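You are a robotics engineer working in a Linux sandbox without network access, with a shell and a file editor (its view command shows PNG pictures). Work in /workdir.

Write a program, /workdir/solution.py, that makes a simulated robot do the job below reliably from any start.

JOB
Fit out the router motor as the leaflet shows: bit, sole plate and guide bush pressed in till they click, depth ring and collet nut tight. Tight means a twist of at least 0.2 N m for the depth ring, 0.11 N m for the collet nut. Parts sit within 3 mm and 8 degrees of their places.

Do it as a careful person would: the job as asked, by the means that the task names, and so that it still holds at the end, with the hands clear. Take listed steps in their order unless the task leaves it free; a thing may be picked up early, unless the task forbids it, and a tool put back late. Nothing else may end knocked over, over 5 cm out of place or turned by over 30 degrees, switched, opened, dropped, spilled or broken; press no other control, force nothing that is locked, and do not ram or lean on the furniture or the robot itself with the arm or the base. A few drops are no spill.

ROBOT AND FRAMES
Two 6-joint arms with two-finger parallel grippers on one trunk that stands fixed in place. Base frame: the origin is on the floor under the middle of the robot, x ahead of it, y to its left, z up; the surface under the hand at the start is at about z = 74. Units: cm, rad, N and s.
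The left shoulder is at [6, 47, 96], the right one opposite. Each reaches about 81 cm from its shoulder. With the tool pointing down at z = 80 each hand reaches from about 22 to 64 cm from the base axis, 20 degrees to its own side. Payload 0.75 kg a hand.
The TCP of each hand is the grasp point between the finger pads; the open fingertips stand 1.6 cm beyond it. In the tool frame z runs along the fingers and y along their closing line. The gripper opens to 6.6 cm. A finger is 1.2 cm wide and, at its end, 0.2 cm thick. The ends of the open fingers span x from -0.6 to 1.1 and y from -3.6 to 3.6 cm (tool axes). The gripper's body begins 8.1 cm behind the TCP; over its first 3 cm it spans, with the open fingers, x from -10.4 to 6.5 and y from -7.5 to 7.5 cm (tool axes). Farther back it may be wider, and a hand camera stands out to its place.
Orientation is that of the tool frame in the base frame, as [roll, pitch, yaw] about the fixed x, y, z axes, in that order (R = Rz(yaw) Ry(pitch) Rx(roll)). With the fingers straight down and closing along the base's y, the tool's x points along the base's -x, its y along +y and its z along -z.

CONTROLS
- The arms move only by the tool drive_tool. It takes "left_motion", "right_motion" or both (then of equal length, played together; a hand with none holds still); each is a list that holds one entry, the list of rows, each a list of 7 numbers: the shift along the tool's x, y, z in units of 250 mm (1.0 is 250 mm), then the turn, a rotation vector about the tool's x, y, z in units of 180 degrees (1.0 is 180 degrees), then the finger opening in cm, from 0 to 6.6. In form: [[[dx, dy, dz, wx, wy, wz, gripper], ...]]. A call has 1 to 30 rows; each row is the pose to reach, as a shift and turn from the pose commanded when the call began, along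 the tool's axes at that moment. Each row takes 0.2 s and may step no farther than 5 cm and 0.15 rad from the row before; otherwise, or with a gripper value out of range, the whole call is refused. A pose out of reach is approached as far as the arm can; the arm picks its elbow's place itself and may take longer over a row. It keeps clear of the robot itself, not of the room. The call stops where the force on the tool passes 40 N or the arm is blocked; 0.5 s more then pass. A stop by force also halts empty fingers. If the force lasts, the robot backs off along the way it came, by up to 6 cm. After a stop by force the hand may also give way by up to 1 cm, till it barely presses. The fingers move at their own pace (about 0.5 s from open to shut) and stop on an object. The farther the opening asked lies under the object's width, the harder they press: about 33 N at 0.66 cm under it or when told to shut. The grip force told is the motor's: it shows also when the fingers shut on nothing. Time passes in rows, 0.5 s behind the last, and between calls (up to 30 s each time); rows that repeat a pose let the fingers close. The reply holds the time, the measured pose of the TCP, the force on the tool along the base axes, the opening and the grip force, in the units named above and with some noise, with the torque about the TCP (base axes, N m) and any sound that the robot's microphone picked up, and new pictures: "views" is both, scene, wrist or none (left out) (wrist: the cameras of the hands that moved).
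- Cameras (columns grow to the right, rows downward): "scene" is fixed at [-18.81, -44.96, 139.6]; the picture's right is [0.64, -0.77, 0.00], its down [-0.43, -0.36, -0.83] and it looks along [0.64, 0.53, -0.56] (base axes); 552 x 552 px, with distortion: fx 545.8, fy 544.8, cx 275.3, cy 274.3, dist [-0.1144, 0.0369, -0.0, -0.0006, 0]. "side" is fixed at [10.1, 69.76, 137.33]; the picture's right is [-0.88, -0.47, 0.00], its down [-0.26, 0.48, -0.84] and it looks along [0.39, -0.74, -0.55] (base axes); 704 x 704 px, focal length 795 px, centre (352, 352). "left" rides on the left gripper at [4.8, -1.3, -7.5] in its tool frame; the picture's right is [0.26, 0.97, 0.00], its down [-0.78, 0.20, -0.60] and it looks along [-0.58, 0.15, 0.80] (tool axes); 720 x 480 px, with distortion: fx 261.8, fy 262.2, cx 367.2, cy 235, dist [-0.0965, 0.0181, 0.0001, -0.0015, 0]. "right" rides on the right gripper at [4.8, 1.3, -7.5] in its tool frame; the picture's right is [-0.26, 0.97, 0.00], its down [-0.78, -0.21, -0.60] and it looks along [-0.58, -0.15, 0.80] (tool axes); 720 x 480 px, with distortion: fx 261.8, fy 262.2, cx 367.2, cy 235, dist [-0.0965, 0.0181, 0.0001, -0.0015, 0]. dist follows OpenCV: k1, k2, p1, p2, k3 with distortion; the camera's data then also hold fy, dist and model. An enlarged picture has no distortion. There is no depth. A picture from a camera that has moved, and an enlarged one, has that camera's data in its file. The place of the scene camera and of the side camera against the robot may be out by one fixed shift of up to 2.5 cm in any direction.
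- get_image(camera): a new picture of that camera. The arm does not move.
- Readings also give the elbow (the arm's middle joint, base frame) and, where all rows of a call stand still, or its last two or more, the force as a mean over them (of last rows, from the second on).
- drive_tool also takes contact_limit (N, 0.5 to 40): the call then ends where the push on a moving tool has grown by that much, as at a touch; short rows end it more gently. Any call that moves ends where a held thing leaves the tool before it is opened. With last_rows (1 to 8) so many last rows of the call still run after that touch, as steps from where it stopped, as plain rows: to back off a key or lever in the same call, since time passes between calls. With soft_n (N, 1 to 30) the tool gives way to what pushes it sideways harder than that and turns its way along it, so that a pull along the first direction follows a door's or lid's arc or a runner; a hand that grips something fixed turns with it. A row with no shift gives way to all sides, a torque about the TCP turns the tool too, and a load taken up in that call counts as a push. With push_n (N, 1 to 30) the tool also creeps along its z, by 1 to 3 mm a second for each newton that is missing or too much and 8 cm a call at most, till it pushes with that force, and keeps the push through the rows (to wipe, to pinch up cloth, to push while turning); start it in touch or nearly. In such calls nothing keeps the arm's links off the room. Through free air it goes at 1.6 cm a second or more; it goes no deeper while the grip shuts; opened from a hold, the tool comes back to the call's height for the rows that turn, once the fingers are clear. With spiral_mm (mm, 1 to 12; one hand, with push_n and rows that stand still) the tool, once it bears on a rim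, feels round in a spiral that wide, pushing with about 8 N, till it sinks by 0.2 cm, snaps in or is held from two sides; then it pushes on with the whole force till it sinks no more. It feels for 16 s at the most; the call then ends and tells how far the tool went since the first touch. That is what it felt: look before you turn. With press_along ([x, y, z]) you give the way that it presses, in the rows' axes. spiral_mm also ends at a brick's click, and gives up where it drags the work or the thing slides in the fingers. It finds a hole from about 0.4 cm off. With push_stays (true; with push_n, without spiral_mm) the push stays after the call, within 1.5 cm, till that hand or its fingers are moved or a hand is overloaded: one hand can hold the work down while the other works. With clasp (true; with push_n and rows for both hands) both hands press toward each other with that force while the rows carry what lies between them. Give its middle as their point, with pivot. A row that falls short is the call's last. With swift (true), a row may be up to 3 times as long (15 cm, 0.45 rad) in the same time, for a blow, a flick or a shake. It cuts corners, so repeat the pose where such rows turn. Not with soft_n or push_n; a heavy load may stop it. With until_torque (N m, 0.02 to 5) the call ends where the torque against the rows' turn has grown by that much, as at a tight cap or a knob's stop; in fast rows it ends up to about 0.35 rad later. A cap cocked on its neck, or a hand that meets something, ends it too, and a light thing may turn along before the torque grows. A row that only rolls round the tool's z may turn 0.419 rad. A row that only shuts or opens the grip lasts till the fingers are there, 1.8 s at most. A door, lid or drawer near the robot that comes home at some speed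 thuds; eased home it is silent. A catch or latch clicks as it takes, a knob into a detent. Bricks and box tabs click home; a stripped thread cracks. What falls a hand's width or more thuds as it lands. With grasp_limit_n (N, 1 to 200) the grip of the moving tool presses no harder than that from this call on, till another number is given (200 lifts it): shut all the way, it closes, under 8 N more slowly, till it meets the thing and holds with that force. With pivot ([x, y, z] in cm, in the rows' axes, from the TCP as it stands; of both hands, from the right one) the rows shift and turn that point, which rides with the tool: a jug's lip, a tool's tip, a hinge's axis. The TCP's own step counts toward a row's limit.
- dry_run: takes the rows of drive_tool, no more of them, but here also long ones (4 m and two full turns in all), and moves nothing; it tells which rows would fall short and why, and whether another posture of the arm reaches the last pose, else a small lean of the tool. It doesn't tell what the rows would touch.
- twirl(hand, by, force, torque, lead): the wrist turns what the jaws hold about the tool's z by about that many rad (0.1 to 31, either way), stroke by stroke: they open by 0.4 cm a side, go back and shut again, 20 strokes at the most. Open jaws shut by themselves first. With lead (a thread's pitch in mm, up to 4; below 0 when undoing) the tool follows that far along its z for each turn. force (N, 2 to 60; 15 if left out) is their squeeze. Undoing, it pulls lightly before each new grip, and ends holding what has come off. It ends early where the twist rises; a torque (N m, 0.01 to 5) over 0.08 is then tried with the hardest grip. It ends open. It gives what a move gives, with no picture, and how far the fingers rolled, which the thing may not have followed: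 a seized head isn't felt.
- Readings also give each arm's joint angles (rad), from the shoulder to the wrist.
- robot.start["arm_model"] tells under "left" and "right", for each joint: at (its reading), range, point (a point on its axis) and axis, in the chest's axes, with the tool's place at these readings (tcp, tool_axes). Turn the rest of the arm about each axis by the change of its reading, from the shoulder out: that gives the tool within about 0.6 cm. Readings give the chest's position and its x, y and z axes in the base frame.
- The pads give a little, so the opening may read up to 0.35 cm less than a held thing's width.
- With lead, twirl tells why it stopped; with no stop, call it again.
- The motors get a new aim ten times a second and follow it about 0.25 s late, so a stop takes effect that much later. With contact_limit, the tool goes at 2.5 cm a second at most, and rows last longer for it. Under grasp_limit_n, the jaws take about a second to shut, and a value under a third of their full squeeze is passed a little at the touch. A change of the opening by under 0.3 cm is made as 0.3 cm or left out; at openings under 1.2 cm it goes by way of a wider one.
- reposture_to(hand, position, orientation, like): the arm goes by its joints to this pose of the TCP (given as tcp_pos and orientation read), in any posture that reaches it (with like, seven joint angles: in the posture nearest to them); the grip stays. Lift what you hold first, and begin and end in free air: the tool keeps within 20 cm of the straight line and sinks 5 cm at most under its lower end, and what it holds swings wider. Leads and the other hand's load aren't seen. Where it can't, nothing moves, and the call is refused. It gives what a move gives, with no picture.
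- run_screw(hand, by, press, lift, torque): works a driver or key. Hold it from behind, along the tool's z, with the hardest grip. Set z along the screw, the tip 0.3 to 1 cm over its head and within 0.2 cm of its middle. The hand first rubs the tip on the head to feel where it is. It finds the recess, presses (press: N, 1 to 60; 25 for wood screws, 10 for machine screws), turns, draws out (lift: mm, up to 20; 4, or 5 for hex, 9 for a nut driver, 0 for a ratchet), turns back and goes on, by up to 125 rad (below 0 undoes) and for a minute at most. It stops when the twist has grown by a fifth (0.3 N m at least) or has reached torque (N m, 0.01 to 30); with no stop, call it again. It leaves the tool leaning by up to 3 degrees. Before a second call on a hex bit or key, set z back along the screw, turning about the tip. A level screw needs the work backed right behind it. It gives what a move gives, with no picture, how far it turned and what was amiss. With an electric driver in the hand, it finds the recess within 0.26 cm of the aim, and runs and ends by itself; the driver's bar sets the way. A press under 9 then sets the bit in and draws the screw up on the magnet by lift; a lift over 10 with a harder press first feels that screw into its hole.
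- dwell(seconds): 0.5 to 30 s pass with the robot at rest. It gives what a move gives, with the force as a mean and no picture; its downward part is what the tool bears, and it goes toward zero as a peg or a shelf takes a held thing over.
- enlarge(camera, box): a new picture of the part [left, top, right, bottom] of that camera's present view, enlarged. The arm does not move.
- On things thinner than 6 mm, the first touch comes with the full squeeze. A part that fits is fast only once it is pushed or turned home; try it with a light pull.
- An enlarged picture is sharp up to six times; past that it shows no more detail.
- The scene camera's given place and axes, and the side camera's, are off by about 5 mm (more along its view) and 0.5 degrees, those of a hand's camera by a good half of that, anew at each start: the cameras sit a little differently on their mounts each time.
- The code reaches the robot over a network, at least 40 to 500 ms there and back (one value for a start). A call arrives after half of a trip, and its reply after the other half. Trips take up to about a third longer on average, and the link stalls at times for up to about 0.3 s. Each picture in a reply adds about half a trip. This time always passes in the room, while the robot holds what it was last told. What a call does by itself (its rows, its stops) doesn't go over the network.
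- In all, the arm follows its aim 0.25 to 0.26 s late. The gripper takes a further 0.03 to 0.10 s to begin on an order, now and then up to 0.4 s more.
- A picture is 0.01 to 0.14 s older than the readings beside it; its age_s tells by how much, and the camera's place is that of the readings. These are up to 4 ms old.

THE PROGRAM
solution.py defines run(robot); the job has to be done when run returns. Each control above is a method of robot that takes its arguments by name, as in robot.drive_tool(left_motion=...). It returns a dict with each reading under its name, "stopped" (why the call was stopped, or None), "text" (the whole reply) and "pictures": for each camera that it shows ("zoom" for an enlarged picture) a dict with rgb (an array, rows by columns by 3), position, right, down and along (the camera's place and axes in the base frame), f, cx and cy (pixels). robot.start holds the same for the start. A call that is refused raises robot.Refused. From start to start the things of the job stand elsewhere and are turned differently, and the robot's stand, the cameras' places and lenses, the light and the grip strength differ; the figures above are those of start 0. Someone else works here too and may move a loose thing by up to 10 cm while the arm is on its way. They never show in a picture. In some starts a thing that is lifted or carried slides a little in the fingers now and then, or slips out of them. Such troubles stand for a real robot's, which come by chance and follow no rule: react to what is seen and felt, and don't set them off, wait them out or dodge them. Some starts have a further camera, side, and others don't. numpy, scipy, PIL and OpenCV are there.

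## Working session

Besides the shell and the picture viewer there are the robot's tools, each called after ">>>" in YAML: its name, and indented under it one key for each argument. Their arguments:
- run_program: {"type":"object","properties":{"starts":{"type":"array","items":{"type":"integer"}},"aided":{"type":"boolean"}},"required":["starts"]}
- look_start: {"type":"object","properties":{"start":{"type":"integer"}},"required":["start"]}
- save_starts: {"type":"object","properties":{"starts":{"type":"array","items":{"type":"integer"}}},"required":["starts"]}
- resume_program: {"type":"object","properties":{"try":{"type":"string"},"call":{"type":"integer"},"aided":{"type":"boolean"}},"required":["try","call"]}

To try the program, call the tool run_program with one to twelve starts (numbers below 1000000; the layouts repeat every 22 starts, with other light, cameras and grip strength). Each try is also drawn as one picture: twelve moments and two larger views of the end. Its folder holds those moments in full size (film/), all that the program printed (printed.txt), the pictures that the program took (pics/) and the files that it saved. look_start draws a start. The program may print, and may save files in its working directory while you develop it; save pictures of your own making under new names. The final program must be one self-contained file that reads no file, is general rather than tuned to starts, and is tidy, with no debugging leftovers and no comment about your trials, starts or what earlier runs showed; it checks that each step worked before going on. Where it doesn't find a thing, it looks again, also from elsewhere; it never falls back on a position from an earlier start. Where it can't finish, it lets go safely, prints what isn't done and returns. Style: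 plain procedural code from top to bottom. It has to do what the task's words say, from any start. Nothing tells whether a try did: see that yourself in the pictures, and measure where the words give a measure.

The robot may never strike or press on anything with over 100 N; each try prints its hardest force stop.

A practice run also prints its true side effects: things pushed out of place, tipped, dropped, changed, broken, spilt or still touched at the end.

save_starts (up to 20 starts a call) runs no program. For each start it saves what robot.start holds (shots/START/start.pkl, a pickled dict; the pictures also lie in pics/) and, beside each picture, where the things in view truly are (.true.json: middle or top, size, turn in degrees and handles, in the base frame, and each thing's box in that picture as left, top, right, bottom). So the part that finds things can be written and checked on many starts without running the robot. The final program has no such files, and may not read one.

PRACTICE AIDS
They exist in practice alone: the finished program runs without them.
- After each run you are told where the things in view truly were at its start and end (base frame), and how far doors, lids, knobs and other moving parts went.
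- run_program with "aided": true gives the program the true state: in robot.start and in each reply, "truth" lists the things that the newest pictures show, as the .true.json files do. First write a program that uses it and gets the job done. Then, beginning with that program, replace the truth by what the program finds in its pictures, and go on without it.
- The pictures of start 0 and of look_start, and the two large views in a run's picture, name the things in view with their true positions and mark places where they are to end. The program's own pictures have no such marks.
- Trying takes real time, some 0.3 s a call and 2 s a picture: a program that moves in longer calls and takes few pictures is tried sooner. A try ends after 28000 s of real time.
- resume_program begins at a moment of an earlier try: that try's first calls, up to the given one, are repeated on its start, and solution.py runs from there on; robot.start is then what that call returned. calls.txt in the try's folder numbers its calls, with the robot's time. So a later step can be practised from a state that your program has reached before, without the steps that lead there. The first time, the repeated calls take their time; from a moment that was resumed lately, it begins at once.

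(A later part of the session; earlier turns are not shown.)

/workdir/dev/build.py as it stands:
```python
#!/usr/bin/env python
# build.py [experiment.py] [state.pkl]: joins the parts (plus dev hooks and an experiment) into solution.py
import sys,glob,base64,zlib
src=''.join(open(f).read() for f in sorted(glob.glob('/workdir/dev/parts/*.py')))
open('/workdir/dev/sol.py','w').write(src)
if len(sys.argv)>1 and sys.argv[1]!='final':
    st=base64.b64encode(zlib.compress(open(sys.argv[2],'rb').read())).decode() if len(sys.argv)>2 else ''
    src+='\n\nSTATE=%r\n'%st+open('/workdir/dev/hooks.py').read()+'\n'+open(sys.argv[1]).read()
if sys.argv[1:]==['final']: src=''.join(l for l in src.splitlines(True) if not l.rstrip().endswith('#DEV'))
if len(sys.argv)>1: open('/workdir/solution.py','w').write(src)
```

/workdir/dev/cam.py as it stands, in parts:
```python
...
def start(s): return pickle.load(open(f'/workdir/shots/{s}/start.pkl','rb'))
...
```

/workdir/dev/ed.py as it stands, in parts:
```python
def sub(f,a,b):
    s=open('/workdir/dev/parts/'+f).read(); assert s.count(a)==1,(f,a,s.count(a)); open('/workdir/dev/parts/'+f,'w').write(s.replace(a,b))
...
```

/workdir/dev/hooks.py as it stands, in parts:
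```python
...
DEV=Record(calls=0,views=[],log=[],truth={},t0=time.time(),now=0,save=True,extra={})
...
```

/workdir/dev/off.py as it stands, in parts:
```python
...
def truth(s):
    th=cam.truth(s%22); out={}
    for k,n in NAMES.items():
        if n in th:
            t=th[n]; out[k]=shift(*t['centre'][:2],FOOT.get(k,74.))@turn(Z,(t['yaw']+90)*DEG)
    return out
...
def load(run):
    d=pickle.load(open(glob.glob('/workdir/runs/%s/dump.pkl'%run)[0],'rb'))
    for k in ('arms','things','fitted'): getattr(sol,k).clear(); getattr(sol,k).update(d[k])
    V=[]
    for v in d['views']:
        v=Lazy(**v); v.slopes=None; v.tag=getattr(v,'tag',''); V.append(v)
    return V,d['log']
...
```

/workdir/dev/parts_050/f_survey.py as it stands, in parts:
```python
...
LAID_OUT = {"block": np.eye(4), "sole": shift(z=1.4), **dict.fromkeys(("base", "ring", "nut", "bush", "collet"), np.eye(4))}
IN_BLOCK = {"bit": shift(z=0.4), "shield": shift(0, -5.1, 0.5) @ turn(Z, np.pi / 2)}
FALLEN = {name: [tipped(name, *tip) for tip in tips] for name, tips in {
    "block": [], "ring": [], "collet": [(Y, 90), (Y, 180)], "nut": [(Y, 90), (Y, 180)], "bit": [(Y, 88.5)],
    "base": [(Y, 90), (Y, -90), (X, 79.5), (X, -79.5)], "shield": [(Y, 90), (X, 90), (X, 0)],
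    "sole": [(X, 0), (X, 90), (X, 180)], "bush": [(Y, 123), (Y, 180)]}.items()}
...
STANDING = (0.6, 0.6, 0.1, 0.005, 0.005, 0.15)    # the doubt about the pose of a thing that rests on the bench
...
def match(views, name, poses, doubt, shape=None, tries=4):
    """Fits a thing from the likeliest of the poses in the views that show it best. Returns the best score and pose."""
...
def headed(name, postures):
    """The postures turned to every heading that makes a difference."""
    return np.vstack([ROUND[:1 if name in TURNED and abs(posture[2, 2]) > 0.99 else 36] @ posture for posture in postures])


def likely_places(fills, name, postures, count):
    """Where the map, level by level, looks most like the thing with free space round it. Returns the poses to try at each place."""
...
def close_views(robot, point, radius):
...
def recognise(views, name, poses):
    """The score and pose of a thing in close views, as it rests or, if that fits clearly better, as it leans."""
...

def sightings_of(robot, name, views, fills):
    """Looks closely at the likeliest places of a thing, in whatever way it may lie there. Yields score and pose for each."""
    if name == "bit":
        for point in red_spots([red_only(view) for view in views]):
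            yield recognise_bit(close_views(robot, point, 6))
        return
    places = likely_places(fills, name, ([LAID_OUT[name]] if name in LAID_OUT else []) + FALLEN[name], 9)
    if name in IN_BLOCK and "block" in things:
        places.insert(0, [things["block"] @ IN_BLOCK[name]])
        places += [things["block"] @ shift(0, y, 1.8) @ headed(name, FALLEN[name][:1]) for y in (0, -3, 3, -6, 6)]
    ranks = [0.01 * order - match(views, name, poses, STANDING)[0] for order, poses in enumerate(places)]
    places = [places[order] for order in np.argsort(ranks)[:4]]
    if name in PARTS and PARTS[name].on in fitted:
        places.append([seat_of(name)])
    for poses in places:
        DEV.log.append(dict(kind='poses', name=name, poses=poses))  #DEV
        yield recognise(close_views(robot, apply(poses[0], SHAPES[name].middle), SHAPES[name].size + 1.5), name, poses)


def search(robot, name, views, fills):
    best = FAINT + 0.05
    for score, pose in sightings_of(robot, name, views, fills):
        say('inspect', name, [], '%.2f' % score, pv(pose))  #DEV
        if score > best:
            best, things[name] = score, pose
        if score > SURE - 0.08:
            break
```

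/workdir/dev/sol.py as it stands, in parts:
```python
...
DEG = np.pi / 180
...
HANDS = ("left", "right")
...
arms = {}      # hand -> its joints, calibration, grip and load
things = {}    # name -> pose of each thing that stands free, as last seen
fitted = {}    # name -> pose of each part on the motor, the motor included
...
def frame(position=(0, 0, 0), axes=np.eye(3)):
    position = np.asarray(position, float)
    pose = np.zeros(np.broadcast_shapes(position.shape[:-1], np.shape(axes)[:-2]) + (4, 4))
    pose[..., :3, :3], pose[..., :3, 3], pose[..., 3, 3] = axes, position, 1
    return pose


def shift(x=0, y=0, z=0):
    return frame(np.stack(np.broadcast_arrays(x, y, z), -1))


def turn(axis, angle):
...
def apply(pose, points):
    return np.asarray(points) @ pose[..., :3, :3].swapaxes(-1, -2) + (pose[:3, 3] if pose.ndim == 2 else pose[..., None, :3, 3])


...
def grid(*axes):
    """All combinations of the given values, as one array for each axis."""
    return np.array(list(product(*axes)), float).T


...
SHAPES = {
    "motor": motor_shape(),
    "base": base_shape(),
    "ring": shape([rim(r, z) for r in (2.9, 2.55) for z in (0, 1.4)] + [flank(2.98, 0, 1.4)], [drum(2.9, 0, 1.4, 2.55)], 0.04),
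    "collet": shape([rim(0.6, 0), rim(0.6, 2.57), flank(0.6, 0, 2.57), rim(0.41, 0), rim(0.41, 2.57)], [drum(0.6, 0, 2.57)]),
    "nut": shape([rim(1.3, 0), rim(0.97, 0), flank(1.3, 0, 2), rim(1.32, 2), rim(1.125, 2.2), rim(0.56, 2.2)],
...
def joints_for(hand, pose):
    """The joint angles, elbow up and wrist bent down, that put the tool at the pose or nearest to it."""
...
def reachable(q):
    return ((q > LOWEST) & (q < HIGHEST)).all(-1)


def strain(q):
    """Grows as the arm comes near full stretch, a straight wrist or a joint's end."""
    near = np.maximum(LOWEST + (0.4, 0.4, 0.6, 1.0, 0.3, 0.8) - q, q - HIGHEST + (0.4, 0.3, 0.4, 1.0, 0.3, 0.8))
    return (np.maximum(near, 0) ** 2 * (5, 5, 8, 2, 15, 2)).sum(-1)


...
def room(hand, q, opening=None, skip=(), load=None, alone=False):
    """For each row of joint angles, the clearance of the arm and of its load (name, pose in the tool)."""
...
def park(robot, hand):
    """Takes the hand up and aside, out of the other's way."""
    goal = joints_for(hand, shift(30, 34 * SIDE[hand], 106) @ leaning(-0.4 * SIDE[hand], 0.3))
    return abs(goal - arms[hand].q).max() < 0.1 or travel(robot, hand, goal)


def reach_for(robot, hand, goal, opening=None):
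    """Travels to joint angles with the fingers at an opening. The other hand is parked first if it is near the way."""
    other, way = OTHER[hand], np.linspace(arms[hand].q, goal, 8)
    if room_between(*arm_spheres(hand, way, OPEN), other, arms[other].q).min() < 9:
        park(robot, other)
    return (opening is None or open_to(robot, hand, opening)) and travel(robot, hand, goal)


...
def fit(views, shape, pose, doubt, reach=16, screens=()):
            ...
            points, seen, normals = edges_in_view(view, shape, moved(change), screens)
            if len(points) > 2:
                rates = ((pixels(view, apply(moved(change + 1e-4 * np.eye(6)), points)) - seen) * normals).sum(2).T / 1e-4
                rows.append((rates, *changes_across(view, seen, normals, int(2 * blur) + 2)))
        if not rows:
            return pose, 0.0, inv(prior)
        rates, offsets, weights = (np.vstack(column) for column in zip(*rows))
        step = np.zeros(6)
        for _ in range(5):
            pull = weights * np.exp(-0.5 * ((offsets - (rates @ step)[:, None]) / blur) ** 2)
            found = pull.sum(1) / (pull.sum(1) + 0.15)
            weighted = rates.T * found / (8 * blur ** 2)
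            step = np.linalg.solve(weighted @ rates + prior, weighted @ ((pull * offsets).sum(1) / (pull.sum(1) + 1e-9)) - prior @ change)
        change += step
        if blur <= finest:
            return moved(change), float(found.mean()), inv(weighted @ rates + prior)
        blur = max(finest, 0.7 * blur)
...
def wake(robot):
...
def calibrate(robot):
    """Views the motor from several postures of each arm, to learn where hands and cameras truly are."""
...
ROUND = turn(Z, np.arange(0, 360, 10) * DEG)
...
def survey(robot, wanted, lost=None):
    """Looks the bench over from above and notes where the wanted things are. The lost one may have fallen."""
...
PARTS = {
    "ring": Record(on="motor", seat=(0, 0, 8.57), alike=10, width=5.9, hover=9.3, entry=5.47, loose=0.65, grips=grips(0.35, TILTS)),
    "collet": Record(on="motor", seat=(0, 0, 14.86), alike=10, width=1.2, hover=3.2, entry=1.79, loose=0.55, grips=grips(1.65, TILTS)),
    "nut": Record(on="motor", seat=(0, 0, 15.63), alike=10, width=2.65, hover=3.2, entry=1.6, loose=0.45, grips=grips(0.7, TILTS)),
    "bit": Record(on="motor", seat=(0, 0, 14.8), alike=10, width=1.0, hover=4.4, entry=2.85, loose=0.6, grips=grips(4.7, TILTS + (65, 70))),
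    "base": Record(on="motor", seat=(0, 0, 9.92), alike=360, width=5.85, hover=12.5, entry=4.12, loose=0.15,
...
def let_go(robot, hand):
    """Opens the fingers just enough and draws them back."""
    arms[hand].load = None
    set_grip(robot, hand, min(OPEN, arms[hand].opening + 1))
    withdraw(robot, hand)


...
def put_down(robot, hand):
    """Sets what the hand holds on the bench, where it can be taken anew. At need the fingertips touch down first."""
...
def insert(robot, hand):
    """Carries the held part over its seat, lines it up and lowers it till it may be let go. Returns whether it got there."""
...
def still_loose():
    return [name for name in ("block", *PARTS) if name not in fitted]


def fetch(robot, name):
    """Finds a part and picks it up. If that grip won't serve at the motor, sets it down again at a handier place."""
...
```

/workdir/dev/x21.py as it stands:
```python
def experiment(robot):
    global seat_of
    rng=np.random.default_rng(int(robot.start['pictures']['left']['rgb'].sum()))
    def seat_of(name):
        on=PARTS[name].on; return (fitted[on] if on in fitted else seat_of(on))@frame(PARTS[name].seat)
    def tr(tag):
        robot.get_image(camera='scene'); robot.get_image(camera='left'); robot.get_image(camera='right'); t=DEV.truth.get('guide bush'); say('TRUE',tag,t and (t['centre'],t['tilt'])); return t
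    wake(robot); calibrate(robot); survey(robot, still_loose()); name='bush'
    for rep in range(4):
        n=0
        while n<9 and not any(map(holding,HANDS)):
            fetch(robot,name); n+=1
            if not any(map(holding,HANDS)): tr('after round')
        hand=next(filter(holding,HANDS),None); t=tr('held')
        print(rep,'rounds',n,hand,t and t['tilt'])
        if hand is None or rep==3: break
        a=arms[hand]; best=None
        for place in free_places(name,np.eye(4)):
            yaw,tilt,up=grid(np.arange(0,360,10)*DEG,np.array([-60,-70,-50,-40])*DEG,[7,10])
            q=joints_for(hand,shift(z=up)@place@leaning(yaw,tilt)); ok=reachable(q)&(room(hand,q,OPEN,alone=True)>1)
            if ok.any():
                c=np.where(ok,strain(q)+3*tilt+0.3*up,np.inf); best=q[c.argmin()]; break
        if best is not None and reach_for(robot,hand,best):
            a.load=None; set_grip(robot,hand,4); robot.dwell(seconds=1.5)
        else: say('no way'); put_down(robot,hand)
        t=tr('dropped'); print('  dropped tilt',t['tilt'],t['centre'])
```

>>> run_program:
  starts: [175,168,169,173]
  aided: true

```text
start 175: the program ran to its end; ended at 506 s after 341 calls; force stops 0; side effects: trim bush is still touched; picture: runs/051_start175/film.png
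truly, at the start (base frame, cm): collet middle [34.7, -32.1, 75.3], turned -49.0 degrees; router base middle [41.9, 16.4, 78.8], turned 114.0 degrees; chip shield middle [53.6, -34.0, 76.9], turned 1.0 degrees; depth ring middle [39.5, 5.0, 74.7], turned -65.0 degrees; collet nut middle [36.6, -27.8, 75.1], turned 54.0 degrees; template bit middle [53.5, -29.0, 77.6], turned -89.0 degrees; sole plate middle [52.6, 15.6, 75.8], turned -98.0 degrees; guide bush middle [42.3, -8.1, 74.7], turned 25.0 degrees; sole rest middle [52.6, 15.6, 74.7], turned -98.0 degrees
truly, at the end (base frame, cm): collet middle [34.7, -32.1, 75.3], turned -49.0 degrees; router base middle [41.9, 16.4, 78.8], turned 114.0 degrees; chip shield middle [53.6, -34.0, 76.9], turned 1.0 degrees; depth ring middle [39.5, 5.0, 74.7], turned -65.0 degrees; collet nut middle [36.6, -27.8, 75.1], turned 54.0 degrees; template bit middle [53.5, -29.0, 77.6], turned -89.0 degrees; sole plate middle [52.6, 15.6, 75.8], turned -98.0 degrees; guide bush middle [40.1, -12.1, 79.1], turned 0.0 degrees; collet block middle [53.5, -29.0, 74.9], turned -89.0 degrees; sole rest middle [52.6, 15.6, 74.7], turned -98.0 degrees; leaflet middle [72.3, -0.9, 87.3], turned -86.0 degrees
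truly, parts that move: door lever turns from 0 (shut) to 40 (open) degrees: -0 at the start, -0 to -0 on the way, -0 at the end
0 rounds 1 right 0
  dropped tilt 0 [45.2, -20.9, 74.7]
1 rounds 1 right 1
  dropped tilt 0 [38.3, -14.3, 74.7]
2 rounds 1 right 1
  dropped tilt 124 [41.0, -19.7, 75.1]
3 rounds 2 right 123

start 168: the program ran to its end; ended at 772 s after 457 calls; force stops 0; side effects: trim bush is still touched; picture: runs/051_start168/film.png
truly, at the start (base frame, cm): collet middle [35.2, -6.8, 75.3], turned 59.0 degrees; router base middle [34.5, 17.6, 78.8], turned -104.0 degrees; chip shield middle [47.6, -22.7, 76.9], turned 26.0 degrees; depth ring middle [30.4, 28.8, 74.7], turned 107.0 degrees; collet nut middle [28.8, 3.0, 75.1], turned -142.0 degrees; template bit middle [45.4, -18.2, 77.6], turned -64.0 degrees; sole plate middle [43.9, 32.0, 75.8], turned -55.0 degrees; guide bush middle [32.7, -16.2, 74.7], turned -141.0 degrees; sole rest middle [43.9, 32.0, 74.7], turned -55.0 degrees; collet block middle [45.4, -18.2, 74.9], turned -64.0 degrees; leaflet middle [66.8, 8.9, 87.3], turned -95.0 degrees
truly, at the end (base frame, cm): collet middle [35.2, -6.8, 75.3], turned 59.0 degrees; router base middle [34.5, 17.6, 78.8], turned -104.0 degrees; chip shield middle [47.6, -22.7, 76.9], turned 26.0 degrees; depth ring middle [30.4, 28.8, 74.7], turned 107.0 degrees; collet nut middle [28.8, 3.0, 75.1], turned -142.0 degrees; template bit middle [45.4, -18.2, 77.6], turned -64.0 degrees; sole plate middle [43.9, 32.0, 75.8], turned -55.0 degrees; guide bush middle [36.4, -20.3, 78.7], turned -132.0 degrees; collet block middle [45.4, -18.2, 74.9], turned -64.0 degrees; sole rest middle [43.9, 32.0, 74.7],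 turned -55.0 degrees; leaflet middle [66.8, 8.9, 87.3], turned -95.0 degrees
truly, parts that move: door lever turns from 0 (shut) to 40 (open) degrees: -0 at the start, -0 to -0 on the way, -0 at the end
0 rounds 1 left 2
  dropped tilt 0 [41.5, 14.8, 74.7]
1 rounds 1 left 0
  dropped tilt 124 [48.2, 20.3, 75.1]
2 rounds 4 right 121
  dropped tilt 0 [36.4, -20.5, 74.7]
3 rounds 1 right 0

start 169: the program ran to its end; ended at 570 s after 365 calls; force stops 0; side effects: trim bush is still touched; picture: runs/051_start169/film.png
truly, at the start (base frame, cm): collet middle [47.5, 21.3, 75.3], turned -10.0 degrees; router base middle [33.5, 45.2, 78.8], turned -138.0 degrees; chip shield middle [43.2, -19.4, 76.9], turned 17.0 degrees; depth ring middle [37.4, 26.7, 74.7], turned -124.0 degrees; collet nut middle [49.5, 25.5, 75.1], turned -55.0 degrees; template bit middle [41.7, -14.6, 77.6], turned -73.0 degrees; sole plate middle [49.6, 38.5, 75.8], turned -123.0 degrees; guide bush middle [30.5, -8.0, 74.7], turned 112.0 degrees; collet block middle [41.7, -14.6, 74.9], turned -73.0 degrees; sole rest middle [49.6, 38.5, 74.7], turned -123.0 degrees; leaflet middle [63.5, 8.5, 87.3], turned -92.0 degrees
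truly, at the end (base frame, cm): collet middle [47.5, 21.3, 75.3], turned -10.0 degrees; router base middle [33.5, 45.2, 78.8], turned -138.0 degrees; chip shield middle [43.2, -19.4, 76.9], turned 17.0 degrees; depth ring middle [37.4, 26.7, 74.7], turned -124.0 degrees; collet nut middle [49.5, 25.5, 75.1], turned -55.0 degrees; template bit middle [41.7, -14.6, 77.6], turned -73.0 degrees; sole plate middle [49.6, 38.5, 75.8], turned -123.0 degrees; guide bush middle [33.9, -23.6, 78.7], turned 178.0 degrees; collet block middle [41.7, -14.6, 74.9], turned -73.0 degrees; sole rest middle [49.6, 38.5, 74.7], turned -123.0 degrees; scrap tray middle [44.0, -59.5, 75.2], turned -90.0 degrees; leaflet middle [63.5, 8.5, 87.3], turned -92.0 degrees
truly, parts that move: door lever turns from 0 (shut) to 40 (open) degrees: -0 at the start, -0 to -0 on the way, -0 at the end
0 rounds 1 left 1
  dropped tilt 121 [31.8, -19.8, 75.1]
1 rounds 1 right 123
  dropped tilt 0 [36.3, -27.2, 74.7]
2 rounds 2 right 2
  dropped tilt 0 [33.8, -23.5, 74.7]
3 rounds 1 right 1

start 173: the program ran to its end; ended at 472 s after 308 calls; force stops 0; side effects: trim bush is still touched; picture: runs/051_start173/film.png
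truly, at the start (base frame, cm): collet middle [32.1, -22.9, 75.3], turned 15.0 degrees; router base middle [38.3, 20.6, 78.8], turned -102.0 degrees; chip shield middle [51.7, -32.4, 76.9], turned 8.0 degrees; depth ring middle [32.3, -11.1, 74.7], turned -160.0 degrees; collet nut middle [36.7, 8.6, 75.1], turned 33.0 degrees; template bit middle [51.0, -27.5, 77.6], turned -82.0 degrees; sole plate middle [58.6, 25.4, 75.8], turned -89.0 degrees; guide bush middle [35.5, 3.0, 74.7], turned 74.0 degrees; collet block middle [51.0, -27.5, 74.9], turned -82.0 degrees
truly, at the end (base frame, cm): collet middle [32.1, -22.9, 75.3], turned 15.0 degrees; router base middle [38.3, 20.6, 78.8], turned -102.0 degrees; chip shield middle [51.7, -32.4, 76.9], turned 8.0 degrees; depth ring middle [32.3, -11.1, 74.7], turned -160.0 degrees; collet nut middle [36.7, 8.6, 75.1], turned 33.0 degrees; template bit middle [51.0, -27.5, 77.6], turned -82.0 degrees; sole plate middle [58.6, 25.4, 75.8], turned -89.0 degrees; guide bush middle [43.1, -23.8, 78.7], turned -170.0 degrees; collet block middle [51.0, -27.5, 74.9], turned -82.0 degrees; leaflet middle [69.1, -11.0, 87.3], turned -89.0 degrees; sole rest middle [58.6, 25.4, 74.7], turned -89.0 degrees
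truly, parts that move: door lever turns from 0 (shut) to 40 (open) degrees: -0 at the start, -0 to -0 on the way, -0 at the end
0 rounds 1 right 1
  dropped tilt 125 [40.2, -21.3, 75.1]
1 rounds 1 right 126
  dropped tilt 0 [45.7, 15.1, 74.7]
2 rounds 1 left 1
  dropped tilt 0 [43.1, -23.7, 74.7]
3 rounds 1 right 0
```

```bash
cd /workdir/runs && for s in 175 168 169 173; do echo == $s; grep -h "PLAN\|TRUE\|put down\|down \|gripped\|LOST\|!!" 051_start$s/log.txt | cut -c1-150 | sed 's/  */ /g'; done | head -120
```

```text
== 175
[73 t=118] PLAN bush ('right', 'tilt 35', '')
[89 t=143] gripped 1.57 32.9 [ 0.17 -0.18 -0.03 -0.1 0.2 0.4 ]
[94 t=145] TRUE held ([42.2, -8.2, 78.8], 0)
[100 t=156] TRUE dropped ([45.2, -20.9, 74.7], 0)
[143 t=224] PLAN bush ('right', 'tilt 35', '')
[157 t=244] gripped 1.58 33.4 [-0.03 -0.08 -0.01 0.1 0.2 0. ]
[162 t=246] TRUE held ([45.4, -20.9, 78.8], 1)
[163 t=249] !! drive_tool ['stopped in row 5 (right hand): the held thing left the tool; the commanded pose is now the measured one']
[167 t=250] TRUE dropped ([38.3, -14.3, 74.7], 0)
[210 t=318] PLAN bush ('right', 'tilt 35', '')
[224 t=337] gripped 1.55 32.7 [ 0.05 0.01 -0.03 0.2 0.6 0.2 ]
[229 t=339] TRUE held ([38.3, -14.1, 78.8], 1)
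[235 t=349] TRUE dropped ([41.0, -19.7, 75.1], 124)
[278 t=416] PLAN bush ('right', 'tilt 120', 'via bench')
[291 t=446] gripped 2.72 32.9 [-0.07 0. 0.08 0.4 0.2 0. ]
[293 t=448] put down at [ 40.48 -12.27 75.18 -141.8 38. 77. ]
[312 t=474] down [ 0.14 -0.14 0.04 0.2 0.1 -0.4 ] [1.3 1.3 1.3]
[317 t=478] TRUE after round ([40.1, -12.1, 75.1], 124)
[317 t=478] PLAN bush ('right', 'tilt 75', '')
[336 t=503] gripped 1.58 33.1 [ 0.04 0.06 -0.33 0.1 0.1 -0. ]
[341 t=505] TRUE held ([40.1, -12.1, 79.1], 123)
== 168
[73 t=133] PLAN bush ('left', 'tilt 50', '')
[89 t=163] gripped 1.58 32.7 [ 0.03 0.11 -0.07 -0.1 -0.1 0.1 ]
[94 t=165] TRUE held ([32.9, -16.2, 78.5], 2)
[101 t=179] TRUE dropped ([41.5, 14.8, 74.7], 0)
[144 t=259] PLAN bush ('left', 'tilt 50', '')
[160 t=283] gripped 1.55 33.2 [ 0.03 -0.09 0.04 0.8 0.3 0. ]
[165 t=285] TRUE held ([41.5, 14.9, 78.5], 0)
[171 t=297] TRUE dropped ([48.2, 20.3, 75.1], 124)
[214 t=372] PLAN bush ('left', 'tilt 120', 'via bench')
[228 t=413] gripped 2.74 32.7 [ 0.14 0.12 0.11 -0.4 0. 0.1 ]
[230 t=415] put down at [ 36. 8.55 75.18 92.8 -92.8 50.4 ]
[246 t=444] down [ 0.07 -0.08 0.11 0.2 0.3 0.1 ] [0.2 0.5 3.5]
[251 t=448] TRUE after round ([35.8, 8.3, 75.1], 124)
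[251 t=448] PLAN bush ('right', 'tilt 75', '')
[268 t=474] !! drive_tool ['stopped in row 3 (right hand): the held thing left the tool; the commanded pose is now the measured one']
[269 t=475] gripped 0.00 25.7 [-0.25 -0.15 -0.06 0.2 -0.4 -0.2 ]
[275 t=482] TRUE after round ([32.9, 8.5, 75.1], 125)
[318 t=555] PLAN bush ('right', 'tilt 150', 'via bench')
[336 t=595] gripped 2.77 33.1 [ 0.09 0.11 0.12 -0.7 0.1 -0. ]
[338 t=597] put down at [ 36.35 -20.42 75.18 -127.5 59.4 69.2 ]
[357 t=626] down [-0.04 -0.11 -0.02 0.1 -0. -0.5 ] [ 0.3 -0.2 2.4]
[362 t=630] TRUE after round ([36.1, -19.6, 75.1], 121)
[362 t=630] PLAN bush ('right', 'tilt 75', '')
[384 t=662] gripped 1.53 32.9 [ 0.01 0.15 -0.09 -0.3 0.1 -0.3 ]
[389 t=664] TRUE held ([36.2, -19.5, 79.1], 121)
[396 t=677] TRUE dropped ([36.4, -20.5, 74.7], 0)
[438 t=748] PLAN bush ('right', 'tilt 35', '')
[452 t=768] gripped 1.58 33.2 [ 0.02 0.03 -0.01 -0.1 0.1 0.3 ]
[457 t=770] TRUE held ([36.4, -20.3, 78.7], 0)
== 169
[74 t=130] PLAN bush ('left', 'tilt 35', '')
[91 t=158] gripped 1.58 32.7 [ 0. 0.02 -0.03 -0.1 -0.3 0.3 ]
[96 t=161] TRUE held ([30.6, -8.1, 78.8], 1)
[102 t=172] TRUE dropped ([31.8, -19.8, 75.1], 121)
[146 t=246] PLAN bush ('right', 'tilt 75', '')
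[166 t=273] gripped 1.52 33.2 [ 0. -0.03 -0.08 0.1 0.2 0.1 ]
[171 t=275] TRUE held ([31.9, -19.6, 79.0], 123)
[177 t=286] TRUE dropped ([36.3, -27.2, 74.7], 0)
[220 t=356] PLAN bush ('right', 'tilt 40', '')
[229 t=369] TRUE after round ([35.7, -34.3, 74.7], 0)
[272 t=438] PLAN bush ('right', 'tilt 40', '')
[289 t=462] gripped 1.55 33.3 [ 0.09 -0.07 0.03 0.7 0.4 -0.6 ]
[294 t=464] TRUE held ([36.1, -34.4, 78.8], 2)
[300 t=475] TRUE dropped ([33.8, -23.5, 74.7], 0)
[343 t=544] PLAN bush ('right', 'tilt 40', '')
[360 t=568] gripped 1.55 33.0 [ 0.08 0. -0.08 -0.7 0. -0.2 ]
[365 t=570] TRUE held ([33.9, -23.6, 78.7], 1)
== 173
[75 t=122] PLAN bush ('right', 'tilt 35', '')
[91 t=147] gripped 1.57 33.4 [-0.13 0.01 0.05 -0.1 -0.2 0.5 ]
[96 t=149] TRUE held ([35.5, 3.1, 78.9], 1)
[102 t=160] TRUE dropped ([40.2, -21.3, 75.1], 125)
[146 t=230] PLAN bush ('right', 'tilt 75', '')
[161 t=250] gripped 1.59 32.7 [ 0. 0.03 -0.37 -0.1 0.5 -0. ]
[166 t=252] TRUE held ([40.3, -21.2, 79.3], 126)
[172 t=263] TRUE dropped ([45.7, 15.1, 74.7], 0)
[216 t=339] PLAN bush ('left', 'tilt 45', '')
[232 t=365] gripped 1.54 33.5 [ 0.16 -0.16 -0.08 0.4 0.5 -0.1 ]
[237 t=366] TRUE held ([45.6, 15.2, 78.6], 1)
[244 t=380] TRUE dropped ([43.1, -23.7, 74.7], 0)
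[288 t=450] PLAN bush ('right', 'tilt 35', '')
[303 t=470] gripped 1.54 33.2 [ 0.06 0.06 -0.08 -0.1 0.3 -0.5 ]
[308 t=472] TRUE held ([43.1, -23.8, 78.7], 0)
```

```bash
cd /workdir/dev && python - <<'E'
s=open('x21.py').read()
s=s.replace("name='bush'\n","name='bush'\n    for k in ('base','sole'): SHAPES['v'+k]=SHAPES[k]; fitted['v'+k]=seat_of(k)\n")
s=s.replace("np.array([-60,-70,-50,-40])*DEG,[7,10]","np.array([-80,-60,-70,-50,-40])*DEG,[7,10,13]").replace("3*tilt+0.3*up","5*tilt+0.2*up")
s=s.replace("range(4)","range(5)").replace("rep==3","rep==4")
open('x21.py','w').write(s)
E
python build.py x21.py
```

```text
(no output)
```

>>> run_program:
  starts: [175,168,169,173]
  aided: true

```text
start 175: the program ran to its end; ended at 801 s after 511 calls; force stops 0; side effects: trim bush is still touched; picture: runs/052_start175/film.png
truly, at the start (base frame, cm): collet middle [34.7, -32.1, 75.3], turned -49.0 degrees; router base middle [41.9, 16.4, 78.8], turned 114.0 degrees; chip shield middle [53.6, -34.0, 76.9], turned 1.0 degrees; depth ring middle [39.5, 5.0, 74.7], turned -65.0 degrees; collet nut middle [36.6, -27.8, 75.1], turned 54.0 degrees; template bit middle [53.5, -29.0, 77.6], turned -89.0 degrees; sole plate middle [52.6, 15.6, 75.8], turned -98.0 degrees; guide bush middle [42.3, -8.1, 74.7], turned 25.0 degrees; sole rest middle [52.6, 15.6, 74.7], turned -98.0 degrees
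truly, at the end (base frame, cm): collet middle [34.7, -32.1, 75.3], turned -49.0 degrees; router base middle [41.9, 16.4, 78.8], turned 114.0 degrees; chip shield middle [53.6, -34.0, 76.9], turned 1.0 degrees; depth ring middle [39.5, 5.0, 74.7], turned -65.0 degrees; collet nut middle [36.6, -27.8, 75.1], turned 54.0 degrees; template bit middle [53.5, -29.0, 77.6], turned -89.0 degrees; sole plate middle [52.6, 15.6, 75.8], turned -98.0 degrees; guide bush middle [46.7, -19.9, 78.7], turned -121.0 degrees; collet block middle [53.5, -29.0, 74.9], turned -89.0 degrees; leaflet middle [72.3, -0.9, 87.3], turned -86.0 degrees; sole rest middle [52.6, 15.6, 74.7], turned -98.0 degrees
truly, parts that move: door lever turns from 0 (shut) to 40 (open) degrees: -0 at the start, -0 to -0 on the way, -0 at the end
0 rounds 2 right 1
  dropped tilt 0 [55.9, -17.6, 74.7]
1 rounds 1 right 2
  dropped tilt 64 [49.0, -27.9, 75.5]
2 rounds 3 right 1
  dropped tilt 0 [47.2, -27.9, 74.7]
3 rounds 1 right 0
  dropped tilt 0 [46.8, -20.0, 74.7]
4 rounds 1 right 1

start 168: the program ran to its end; ended at 1795 s after 922 calls; force stops 0; side effects: none; picture: runs/052_start168/film.png
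truly, at the start (base frame, cm): collet middle [35.2, -6.8, 75.3], turned 59.0 degrees; router base middle [34.5, 17.6, 78.8], turned -104.0 degrees; chip shield middle [47.6, -22.7, 76.9], turned 26.0 degrees; depth ring middle [30.4, 28.8, 74.7], turned 107.0 degrees; collet nut middle [28.8, 3.0, 75.1], turned -142.0 degrees; template bit middle [45.4, -18.2, 77.6], turned -64.0 degrees; sole plate middle [43.9, 32.0, 75.8], turned -55.0 degrees; guide bush middle [32.7, -16.2, 74.7], turned -141.0 degrees; sole rest middle [43.9, 32.0, 74.7], turned -55.0 degrees; collet block middle [45.4, -18.2, 74.9], turned -64.0 degrees; leaflet middle [66.8, 8.9, 87.3], turned -95.0 degrees
truly, at the end (base frame, cm): collet middle [35.2, -6.8, 75.3], turned 59.0 degrees; router base middle [34.5, 17.4, 78.8], turned -104.0 degrees; chip shield middle [47.6, -22.7, 76.9], turned 26.0 degrees; depth ring middle [30.4, 28.8, 74.7], turned 107.0 degrees; collet nut middle [28.8, 3.0, 75.1], turned -142.0 degrees; template bit middle [45.4, -18.2, 77.6], turned -63.0 degrees; sole plate middle [43.9, 32.0, 75.8], turned -55.0 degrees; guide bush middle [44.1, -19.5, 76.5], turned -29.0 degrees; sole rest middle [43.9, 32.0, 74.7], turned -55.0 degrees; collet block middle [45.4, -18.2, 74.9], turned -64.0 degrees
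truly, parts that move: door lever turns from 0 (shut) to 40 (open) degrees: -0 at the start, -0 to -0 on the way, -0 at the end
0 rounds 1 left 3
  dropped tilt 125 [43.7, 14.6, 75.1]
1 rounds 3 left 1
  dropped tilt 0 [42.4, 17.2, 74.7]
2 rounds 1 left 1
  dropped tilt 0 [41.9, -30.4, 74.7]
3 rounds 1 right 2
  dropped tilt 0 [44.1, -19.5, 76.5]
4 rounds 9 None 0

start 169: the program ran to its end; ended at 892 s after 525 calls; force stops 0; side effects: trim bush is still touched; picture: runs/052_start169/film.png
truly, at the start (base frame, cm): collet middle [47.5, 21.3, 75.3], turned -10.0 degrees; router base middle [33.5, 45.2, 78.8], turned -138.0 degrees; chip shield middle [43.2, -19.4, 76.9], turned 17.0 degrees; depth ring middle [37.4, 26.7, 74.7], turned -124.0 degrees; collet nut middle [49.5, 25.5, 75.1], turned -55.0 degrees; template bit middle [41.7, -14.6, 77.6], turned -73.0 degrees; sole plate middle [49.6, 38.5, 75.8], turned -123.0 degrees; guide bush middle [30.5, -8.0, 74.7], turned 112.0 degrees; collet block middle [41.7, -14.6, 74.9], turned -73.0 degrees; sole rest middle [49.6, 38.5, 74.7], turned -123.0 degrees; leaflet middle [63.5, 8.5, 87.3], turned -92.0 degrees
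truly, at the end (base frame, cm): collet middle [47.5, 21.3, 75.3], turned -10.0 degrees; router base middle [33.5, 45.2, 78.8], turned -138.0 degrees; chip shield middle [43.2, -19.4, 76.9], turned 17.0 degrees; depth ring middle [37.4, 26.7, 74.7], turned -124.0 degrees; collet nut middle [49.5, 25.5, 75.1], turned -55.0 degrees; template bit middle [41.7, -14.6, 77.6], turned -73.0 degrees; sole plate middle [49.6, 38.5, 75.8], turned -123.0 degrees; guide bush middle [47.3, -30.8, 78.8], turned 49.0 degrees; collet block middle [41.7, -14.6, 74.9], turned -73.0 degrees; scrap tray middle [44.0, -59.5, 75.2], turned -90.0 degrees; sole rest middle [49.6, 38.5, 74.7], turned -123.0 degrees; leaflet middle [63.5, 8.5, 87.3], turned -92.0 degrees
0 rounds 1 left 1
  dropped tilt 0 [34.7, -23.1, 74.7]
1 rounds 1 right 1
  dropped tilt 0 [28.4, -2.2, 74.7]
2 rounds 1 left 0
  dropped tilt 180 [32.4, -24.7, 74.7]
3 rounds 4 right 1
  dropped tilt 0 [47.2, -30.8, 74.7]
4 rounds 1 right 0

start 173: the program ran to its end; ended at 1127 s after 702 calls; force stops 0; side effects: trim bush is still touched; picture: runs/052_start173/film.png
truly, at the start (base frame, cm): collet middle [32.1, -22.9, 75.3], turned 15.0 degrees; router base middle [38.3, 20.6, 78.8], turned -102.0 degrees; chip shield middle [51.7, -32.4, 76.9], turned 8.0 degrees; depth ring middle [32.3, -11.1, 74.7], turned -160.0 degrees; collet nut middle [36.7, 8.6, 75.1], turned 33.0 degrees; template bit middle [51.0, -27.5, 77.6], turned -82.0 degrees; sole plate middle [58.6, 25.4, 75.8], turned -89.0 degrees; guide bush middle [35.5, 3.0, 74.7], turned 74.0 degrees; collet block middle [51.0, -27.5, 74.9], turned -82.0 degrees
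truly, at the end (base frame, cm): collet middle [32.1, -22.9, 75.3], turned 15.0 degrees; router base middle [38.2, 20.7, 78.8], turned -103.0 degrees; chip shield middle [51.8, -32.4, 76.9], turned 7.0 degrees; depth ring middle [32.3, -11.1, 74.7], turned -160.0 degrees; collet nut middle [36.7, 8.6, 75.1], turned 33.0 degrees; template bit middle [51.2, -27.4, 77.6], turned -83.0 degrees; sole plate middle [58.6, 25.4, 75.8], turned -89.0 degrees; guide bush middle [48.0, 18.9, 78.7], turned 31.0 degrees; sole rest middle [58.6, 25.4, 74.7], turned -89.0 degrees; leaflet middle [69.1, -11.0, 87.3], turned -89.0 degrees; collet block middle [51.2, -27.4, 74.9], turned -83.0 degrees
truly, parts that move: door lever turns from 0 (shut) to 40 (open) degrees: -0 at the start, -0 to -0 on the way, -0 at the end
0 rounds 1 right 1
  dropped tilt 60 [45.7, -21.7, 75.5]
1 rounds 4 right 1
  dropped tilt 0 [46.5, -30.0, 74.7]
2 rounds 1 right 1
  dropped tilt 125 [37.2, -19.8, 75.1]
3 rounds 3 right 0
  dropped tilt 124 [42.1, 11.0, 75.1]
4 rounds 3 left 1
```

```bash
cd /workdir/runs && for s in 175 168 169 173; do echo == $s; grep -h "PLAN\|TRUE\|gripped\|LOST\|!!" 052_start$s/log.txt | cut -c1-110 | sed 's/  */ /g; s/^\[\([0-9]*\) t=[0-9]*\]/\1/; s/\(gripped [0-9.]*\).*/\1/' | tr '\n' ';' | sed 's/; *\([0-9]* TRUE dropped\)/\n\1/g'; echo; done
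```

```text
== 175
73 PLAN bush ('right', 'tilt 45', '');80 TRUE after round ([34.6, -4.1, 74.7], 0);123 PLAN bush ('right', 'tilt 45', '');141 gripped 1.57;146 TRUE held ([34.9, -4.0, 78.8], 1);148 !! drive_tool ['heard: thud']
152 TRUE dropped ([55.9, -17.6, 74.7], 0);193 PLAN bush ('right', 'tilt 35', '');207 gripped 1.57;212 TRUE held ([56.2, -17.5, 79.1], 2);215 !! drive_tool ['heard: thud']
219 TRUE dropped ([49.0, -27.9, 75.5], 64);262 PLAN bush ('right', 'tilt 165', 'via bench');277 gripped 2.72;301 TRUE after round ([41.8, -17.8, 74.7], 0);301 PLAN bush ('right', 'tilt 75', 'via bench');309 TRUE after round ([41.8, -17.8, 74.7], 0);352 PLAN bush ('right', 'tilt 35', '');367 gripped 1.53;372 TRUE held ([41.9, -17.8, 78.8], 1);374 !! drive_tool ['heard: thud']
378 TRUE dropped ([47.2, -27.9, 74.7], 0);421 PLAN bush ('right', 'tilt 35', '');437 gripped 1.58;442 TRUE held ([47.2, -27.6, 78.8], 0);444 !! drive_tool ['heard: thud']
448 TRUE dropped ([46.8, -20.0, 74.7], 0);491 PLAN bush ('right', 'tilt 40', '');506 gripped 1.53;511 TRUE held ([46.7, -19.9, 78.7], 1);
== 168
73 PLAN bush ('left', 'tilt 55', '');88 gripped 1.57;93 TRUE held ([32.9, -16.1, 78.4], 3);96 !! drive_tool ['heard: thud']
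100 TRUE dropped ([43.7, 14.6, 75.1], 125);143 PLAN bush ('left', 'tilt 105', 'via bench');157 gripped 2.77;180 TRUE after round ([51.7, 18.3, 75.1], 125);180 PLAN bush ('left', 'tilt 75', 'via bench');201 gripped 1.58;224 TRUE after round ([44.1, 20.7, 74.7], 0);224 PLAN bush ('left', 'tilt 35', '');239 gripped 1.55;244 TRUE held ([44.3, 20.6, 78.7], 1);247 !! drive_tool ['heard: thud']
251 TRUE dropped ([42.4, 17.2, 74.7], 0);294 PLAN bush ('left', 'tilt 35', '');308 gripped 1.55;313 TRUE held ([42.7, 17.2, 78.5], 1);316 !! drive_tool ['heard: thud']
320 TRUE dropped ([41.9, -30.4, 74.7], 0);364 PLAN bush ('right', 'tilt 35', '');379 gripped 1.55;384 TRUE held ([42.1, -30.1, 78.8], 2);386 !! drive_tool ['heard: thud']
390 TRUE dropped ([44.1, -19.5, 76.5], 0);446 PLAN bush False;449 TRUE after round ([44.1, -19.5, 76.5], 0);505 PLAN bush False;508 TRUE after round ([44.1, -19.5, 76.5], 0);566 PLAN bush False;569 TRUE after round ([44.1, -19.5, 76.5], 0);623 PLAN bush False;626 TRUE after round ([44.1, -19.5, 76.5], 0);678 PLAN bush False;681 TRUE after round ([44.1, -19.5, 76.5], 0);741 PLAN bush False;744 TRUE after round ([44.1, -19.5, 76.5], 0);798 PLAN bush False;801 TRUE after round ([44.1, -19.5, 76.5], 0);853 PLAN bush False;856 TRUE after round ([44.1, -19.5, 76.5], 0);916 PLAN bush False;919 TRUE after round ([44.1, -19.5, 76.5], 0);922 TRUE held ([44.1, -19.5, 76.5], 0);
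== 169
74 PLAN bush ('left', 'tilt 45', '');88 gripped 1.52;93 TRUE held ([30.6, -8.0, 78.7], 1);96 !! drive_tool ['heard: thud']
100 TRUE dropped ([34.7, -23.1, 74.7], 0);143 PLAN bush ('right', 'tilt 40', '');158 gripped 1.55;163 TRUE held ([34.6, -23.1, 78.6], 1);166 !! drive_tool ['heard: thud']
170 TRUE dropped ([28.4, -2.2, 74.7], 0);213 PLAN bush ('left', 'tilt 45', '');228 gripped 1.58;233 TRUE held ([28.5, -2.2, 78.7], 0);236 !! drive_tool ['heard: thud']
240 TRUE dropped ([32.4, -24.7, 74.7], 180);287 PLAN bush ('right', 'tilt 165', 'via bench');301 gripped 2.76;304 !! drive_tool ['stopped in row 5 (right hand): the held thing left the tool; the commanded pose is;308 TRUE after round ([35.6, -21.5, 74.7], 180);351 PLAN bush ('right', 'tilt 150', 'via bench');365 gripped 2.73;389 TRUE after round ([51.7, -23.9, 75.1], 121);389 PLAN bush ('right', 'tilt 75', 'via bench');411 gripped 1.58;438 TRUE after round ([43.5, -27.9, 74.7], 0);438 PLAN bush ('right', 'tilt 40', '');452 gripped 1.58;457 TRUE held ([43.6, -27.9, 78.7], 1);459 !! drive_tool ['heard: thud']
463 TRUE dropped ([47.2, -30.8, 74.7], 0);506 PLAN bush ('right', 'tilt 40', '');520 gripped 1.55;525 TRUE held ([47.3, -30.8, 78.8], 0);
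== 173
74 PLAN bush ('right', 'tilt 45', '');90 gripped 1.54;95 TRUE held ([35.3, 2.8, 78.5], 1);97 !! drive_tool ['heard: thud']
101 TRUE dropped ([45.7, -21.7, 75.5], 60);144 PLAN bush None;147 TRUE after round ([45.7, -21.7, 75.5], 60);189 PLAN bush ('right', 'tilt 150', 'via bench');208 gripped 2.70;236 TRUE after round ([40.0, -27.1, 74.7], 0);236 PLAN bush ('right', 'tilt 75', 'via bench');243 TRUE after round ([40.0, -27.1, 74.7], 0);286 PLAN bush ('right', 'tilt 35', '');301 gripped 1.54;306 TRUE held ([40.1, -27.2, 78.7], 1);308 !! drive_tool ['heard: thud']
312 TRUE dropped ([46.5, -30.0, 74.7], 0);355 PLAN bush ('right', 'tilt 20', '');368 gripped 1.54;373 TRUE held ([46.5, -29.9, 78.6], 1);375 !! drive_tool ['heard: thud']
379 TRUE dropped ([37.2, -19.8, 75.1], 125);422 PLAN bush ('right', 'tilt 105', 'via bench');434 gripped 2.75;460 TRUE after round ([42.2, -17.3, 75.1], 121);460 PLAN bush ('right', 'tilt 75', 'via bench');478 gripped 1.57;506 TRUE after round ([42.2, -18.1, 74.7], 0);506 PLAN bush ('right', 'tilt 35', '');521 gripped 1.59;526 TRUE held ([42.4, -18.0, 78.8], 0);529 !! drive_tool ['heard: thud']
533 TRUE dropped ([42.1, 11.0, 75.1], 124);578 PLAN bush ('left', 'tilt 120', 'via bench');594 gripped 2.73;624 TRUE after round ([47.8, 18.1, 75.1], 124);624 PLAN bush ('left', 'tilt 75', 'via bench');654 gripped 1.59;681 TRUE after round ([48.1, 18.7, 74.7], 0);681 PLAN bush ('left', 'tilt 50', '');697 gripped 1.54;702 TRUE held ([48.0, 18.9, 78.7], 1);
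```

```bash
cd /workdir/dev && grep -n "def sightings_of" -A22 parts/f_survey.py | grep -n DEV; python - <<'E'
from ed import sub,cut
sub('f_survey.py','''def sightings_of(robot, name, views, fills):''','''def ledges():
    """Places on top of the block and of the motor's jig."""
    x, side = grid(range(-4, 5, 2), (1, -1))
    places = [things["block"] @ shift(*grid((-2, 0, 2), range(-6, 7, 2)), 1.8)] if "block" in things else []
    return np.vstack(places + [fitted["motor"] @ shift(x, side * y, z) for y, z in ((7, 1.8), (4.7, 3.6))])


def sightings_of(robot, name, views, fills):''')
s=open('parts/f_survey.py').read()
a=s.index('    places = likely_places(fills, name, ([LAID_OUT[name]] if name in LAID_OUT else []) + FALLEN[name], 9)')
b=s.index('def search(')
print(s[a:b])
new='''    postures = ([LAID_OUT[name]] if name in LAID_OUT else []) + FALLEN[name]
    usual = likely_places(fills, name, postures, 9)
    if name in IN_BLOCK and "block" in things:
        usual.insert(0, [things["block"] @ IN_BLOCK[name]])
    seated = [[seat_of(name)]] if name in PARTS and PARTS[name].on in fitted else []
    raised = [ledge @ headed(name, postures) for ledge in ledges()] if SHAPES[name].size < 4.5 else []
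    for places, count in ((usual, 4), (seated, 1), (raised, 2)):
        ranks = [0.1 * order / len(places) - match(views, name, poses, STANDING)[0] for order, poses in enumerate(places)]
        for poses in (places[order] for order in np.argsort(ranks)[:count]):
            yield recognise(close_views(robot, apply(poses[0], SHAPES[name].middle), SHAPES[name].size + 1.5), name, poses)


'''
open('parts/f_survey.py','w').write(s[:a]+new+s[b:])
E
python build.py; grep -n "def survey_views" -A8 t10.py; python -c "
from off import *
print({k:round(v.size,2) for k,v in SHAPES.items()})"
```

```text
16:291-        DEV.log.append(dict(kind='poses', name=name, poses=poses))  #DEV
23:298-        say('inspect', name, [], '%.2f' % score, pv(pose))  #DEV
    places = likely_places(fills, name, ([LAID_OUT[name]] if name in LAID_OUT else []) + FALLEN[name], 9)
    if name in IN_BLOCK and "block" in things:
        places.insert(0, [things["block"] @ IN_BLOCK[name]])
        places += [things["block"] @ shift(0, y, 1.8) @ headed(name, FALLEN[name][:1]) for y in (0, -3, 3, -6, 6)]
    ranks = [0.01 * order - match(views, name, poses, STANDING)[0] for order, poses in enumerate(places)]
    places = [places[order] for order in np.argsort(ranks)[:4]]
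    if name in PARTS and PARTS[name].on in fitted:
        places.append([seat_of(name)])
    for poses in places:
        DEV.log.append(dict(kind='poses', name=name, poses=poses))  #DEV
        yield recognise(close_views(robot, apply(poses[0], SHAPES[name].middle), SHAPES[name].size + 1.5), name, poses)



3:def survey_views(V,k):
4-    idx=[i for i,v in enumerate(V) if v.focal<520 and abs(abs(v.centre[0]-360)-360)<45 and abs(v.centre[1]-475)<40]
5-    groups=np.split(idx,np.flatnonzero(np.diff(idx)>1)+1); groups=[g for g in groups if len(g)>8]
6-    return sorted([V[i] for i in groups[k]],key=lambda v:v.hand)
7-def maps(views,levels):
8-    masks=sum((bare_bench([v for v in views if v.hand==h]) for h in HANDS),[])
9-    return {l:filled(views,masks,l) for l in levels}
10-if __name__=='__main__':
11-    ims=[]
{'motor': np.float64(13.01), 'base': np.float64(6.87), 'ring': np.float64(2.98), 'collet': np.float64(1.42), 'nut': np.float64(1.71), 'bit': np.float64(3.24), 'shield': np.float64(3.33), 'sole': np.float64(5.35), 'bush': np.float64(1.59), 'block': np.float64(8.33), 'rest': np.float64(5.0), 'leaflet': np.float64(26.64), 'wall': np.float64(98.62), 'trunk': np.float64(85.4)}
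```

```bash
cd /workdir/dev && cat > x22.py <<'E'
def experiment(robot):
    global seat_of
    rng=np.random.default_rng(int(robot.start['pictures']['left']['rgb'].sum()))
    T={'collet':'collet','shield':'chip shield','ring':'depth ring','nut':'collet nut','bush':'guide bush'}
    def seat_of(name):
        on=PARTS[name].on; return (fitted[on] if on in fitted else seat_of(on))@frame(PARTS[name].seat)
    def tr(name):
        robot.get_image(camera='scene'); robot.get_image(camera='left'); robot.get_image(camera='right'); t=DEV.truth.get(T[name]); return t and (t['centre'],t['tilt'])
    def get(name):
        n=0
        while n<3 and not any(map(holding,HANDS)): fetch(robot,name); n+=1
        return next(filter(holding,HANDS),None),n
    wake(robot); calibrate(robot); survey(robot, still_loose())
    for name in ('bush','nut','collet','shield'):
        hand,n=get(name)
        if hand is None: print(name,'not got'); continue
        a=arms[hand]; L=ledges(); L=L[:21] if name=='shield' or rng.random()<0.5 else L[21:31]; best=None
        for ledge in rng.permutation(L):
            posture=turn(Y,(70 if name=='shield' else rng.choice([0,0,70]))*DEG)
            poses=ledge@shift(z=1.0)@ROUND@shift(z=-apply(posture,SHAPES[name].corners)[:,2].min())@posture@shift(*-SHAPES[name].middle*(1,1,0))
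            poses=(poses[:,None]@ROUND[::PARTS[name].alike//10]).reshape(-1,4,4)
            q=joints_for(hand,poses@inv(a.load[1])); q=q[reachable(q)]
            if len(q): q=q[room(hand,q,a.opening+1,load=a.load,alone=True)>0.6]
            if len(q): best=q[strain(q).argmin()]; break
        if best is None or not reach_for(robot,hand,best): print(name,'no way'); put_down(robot,hand); continue
        let_go(robot,hand); park(robot,hand); t=tr(name); t0=time.time()
        hand,n=get(name); print(name,'left at',t,'rounds',n,hand,tr(name),'real %.0f s'%(time.time()-t0))
        if hand: put_down(robot,hand)
E
python build.py x22.py
```

```text
(no output)
```

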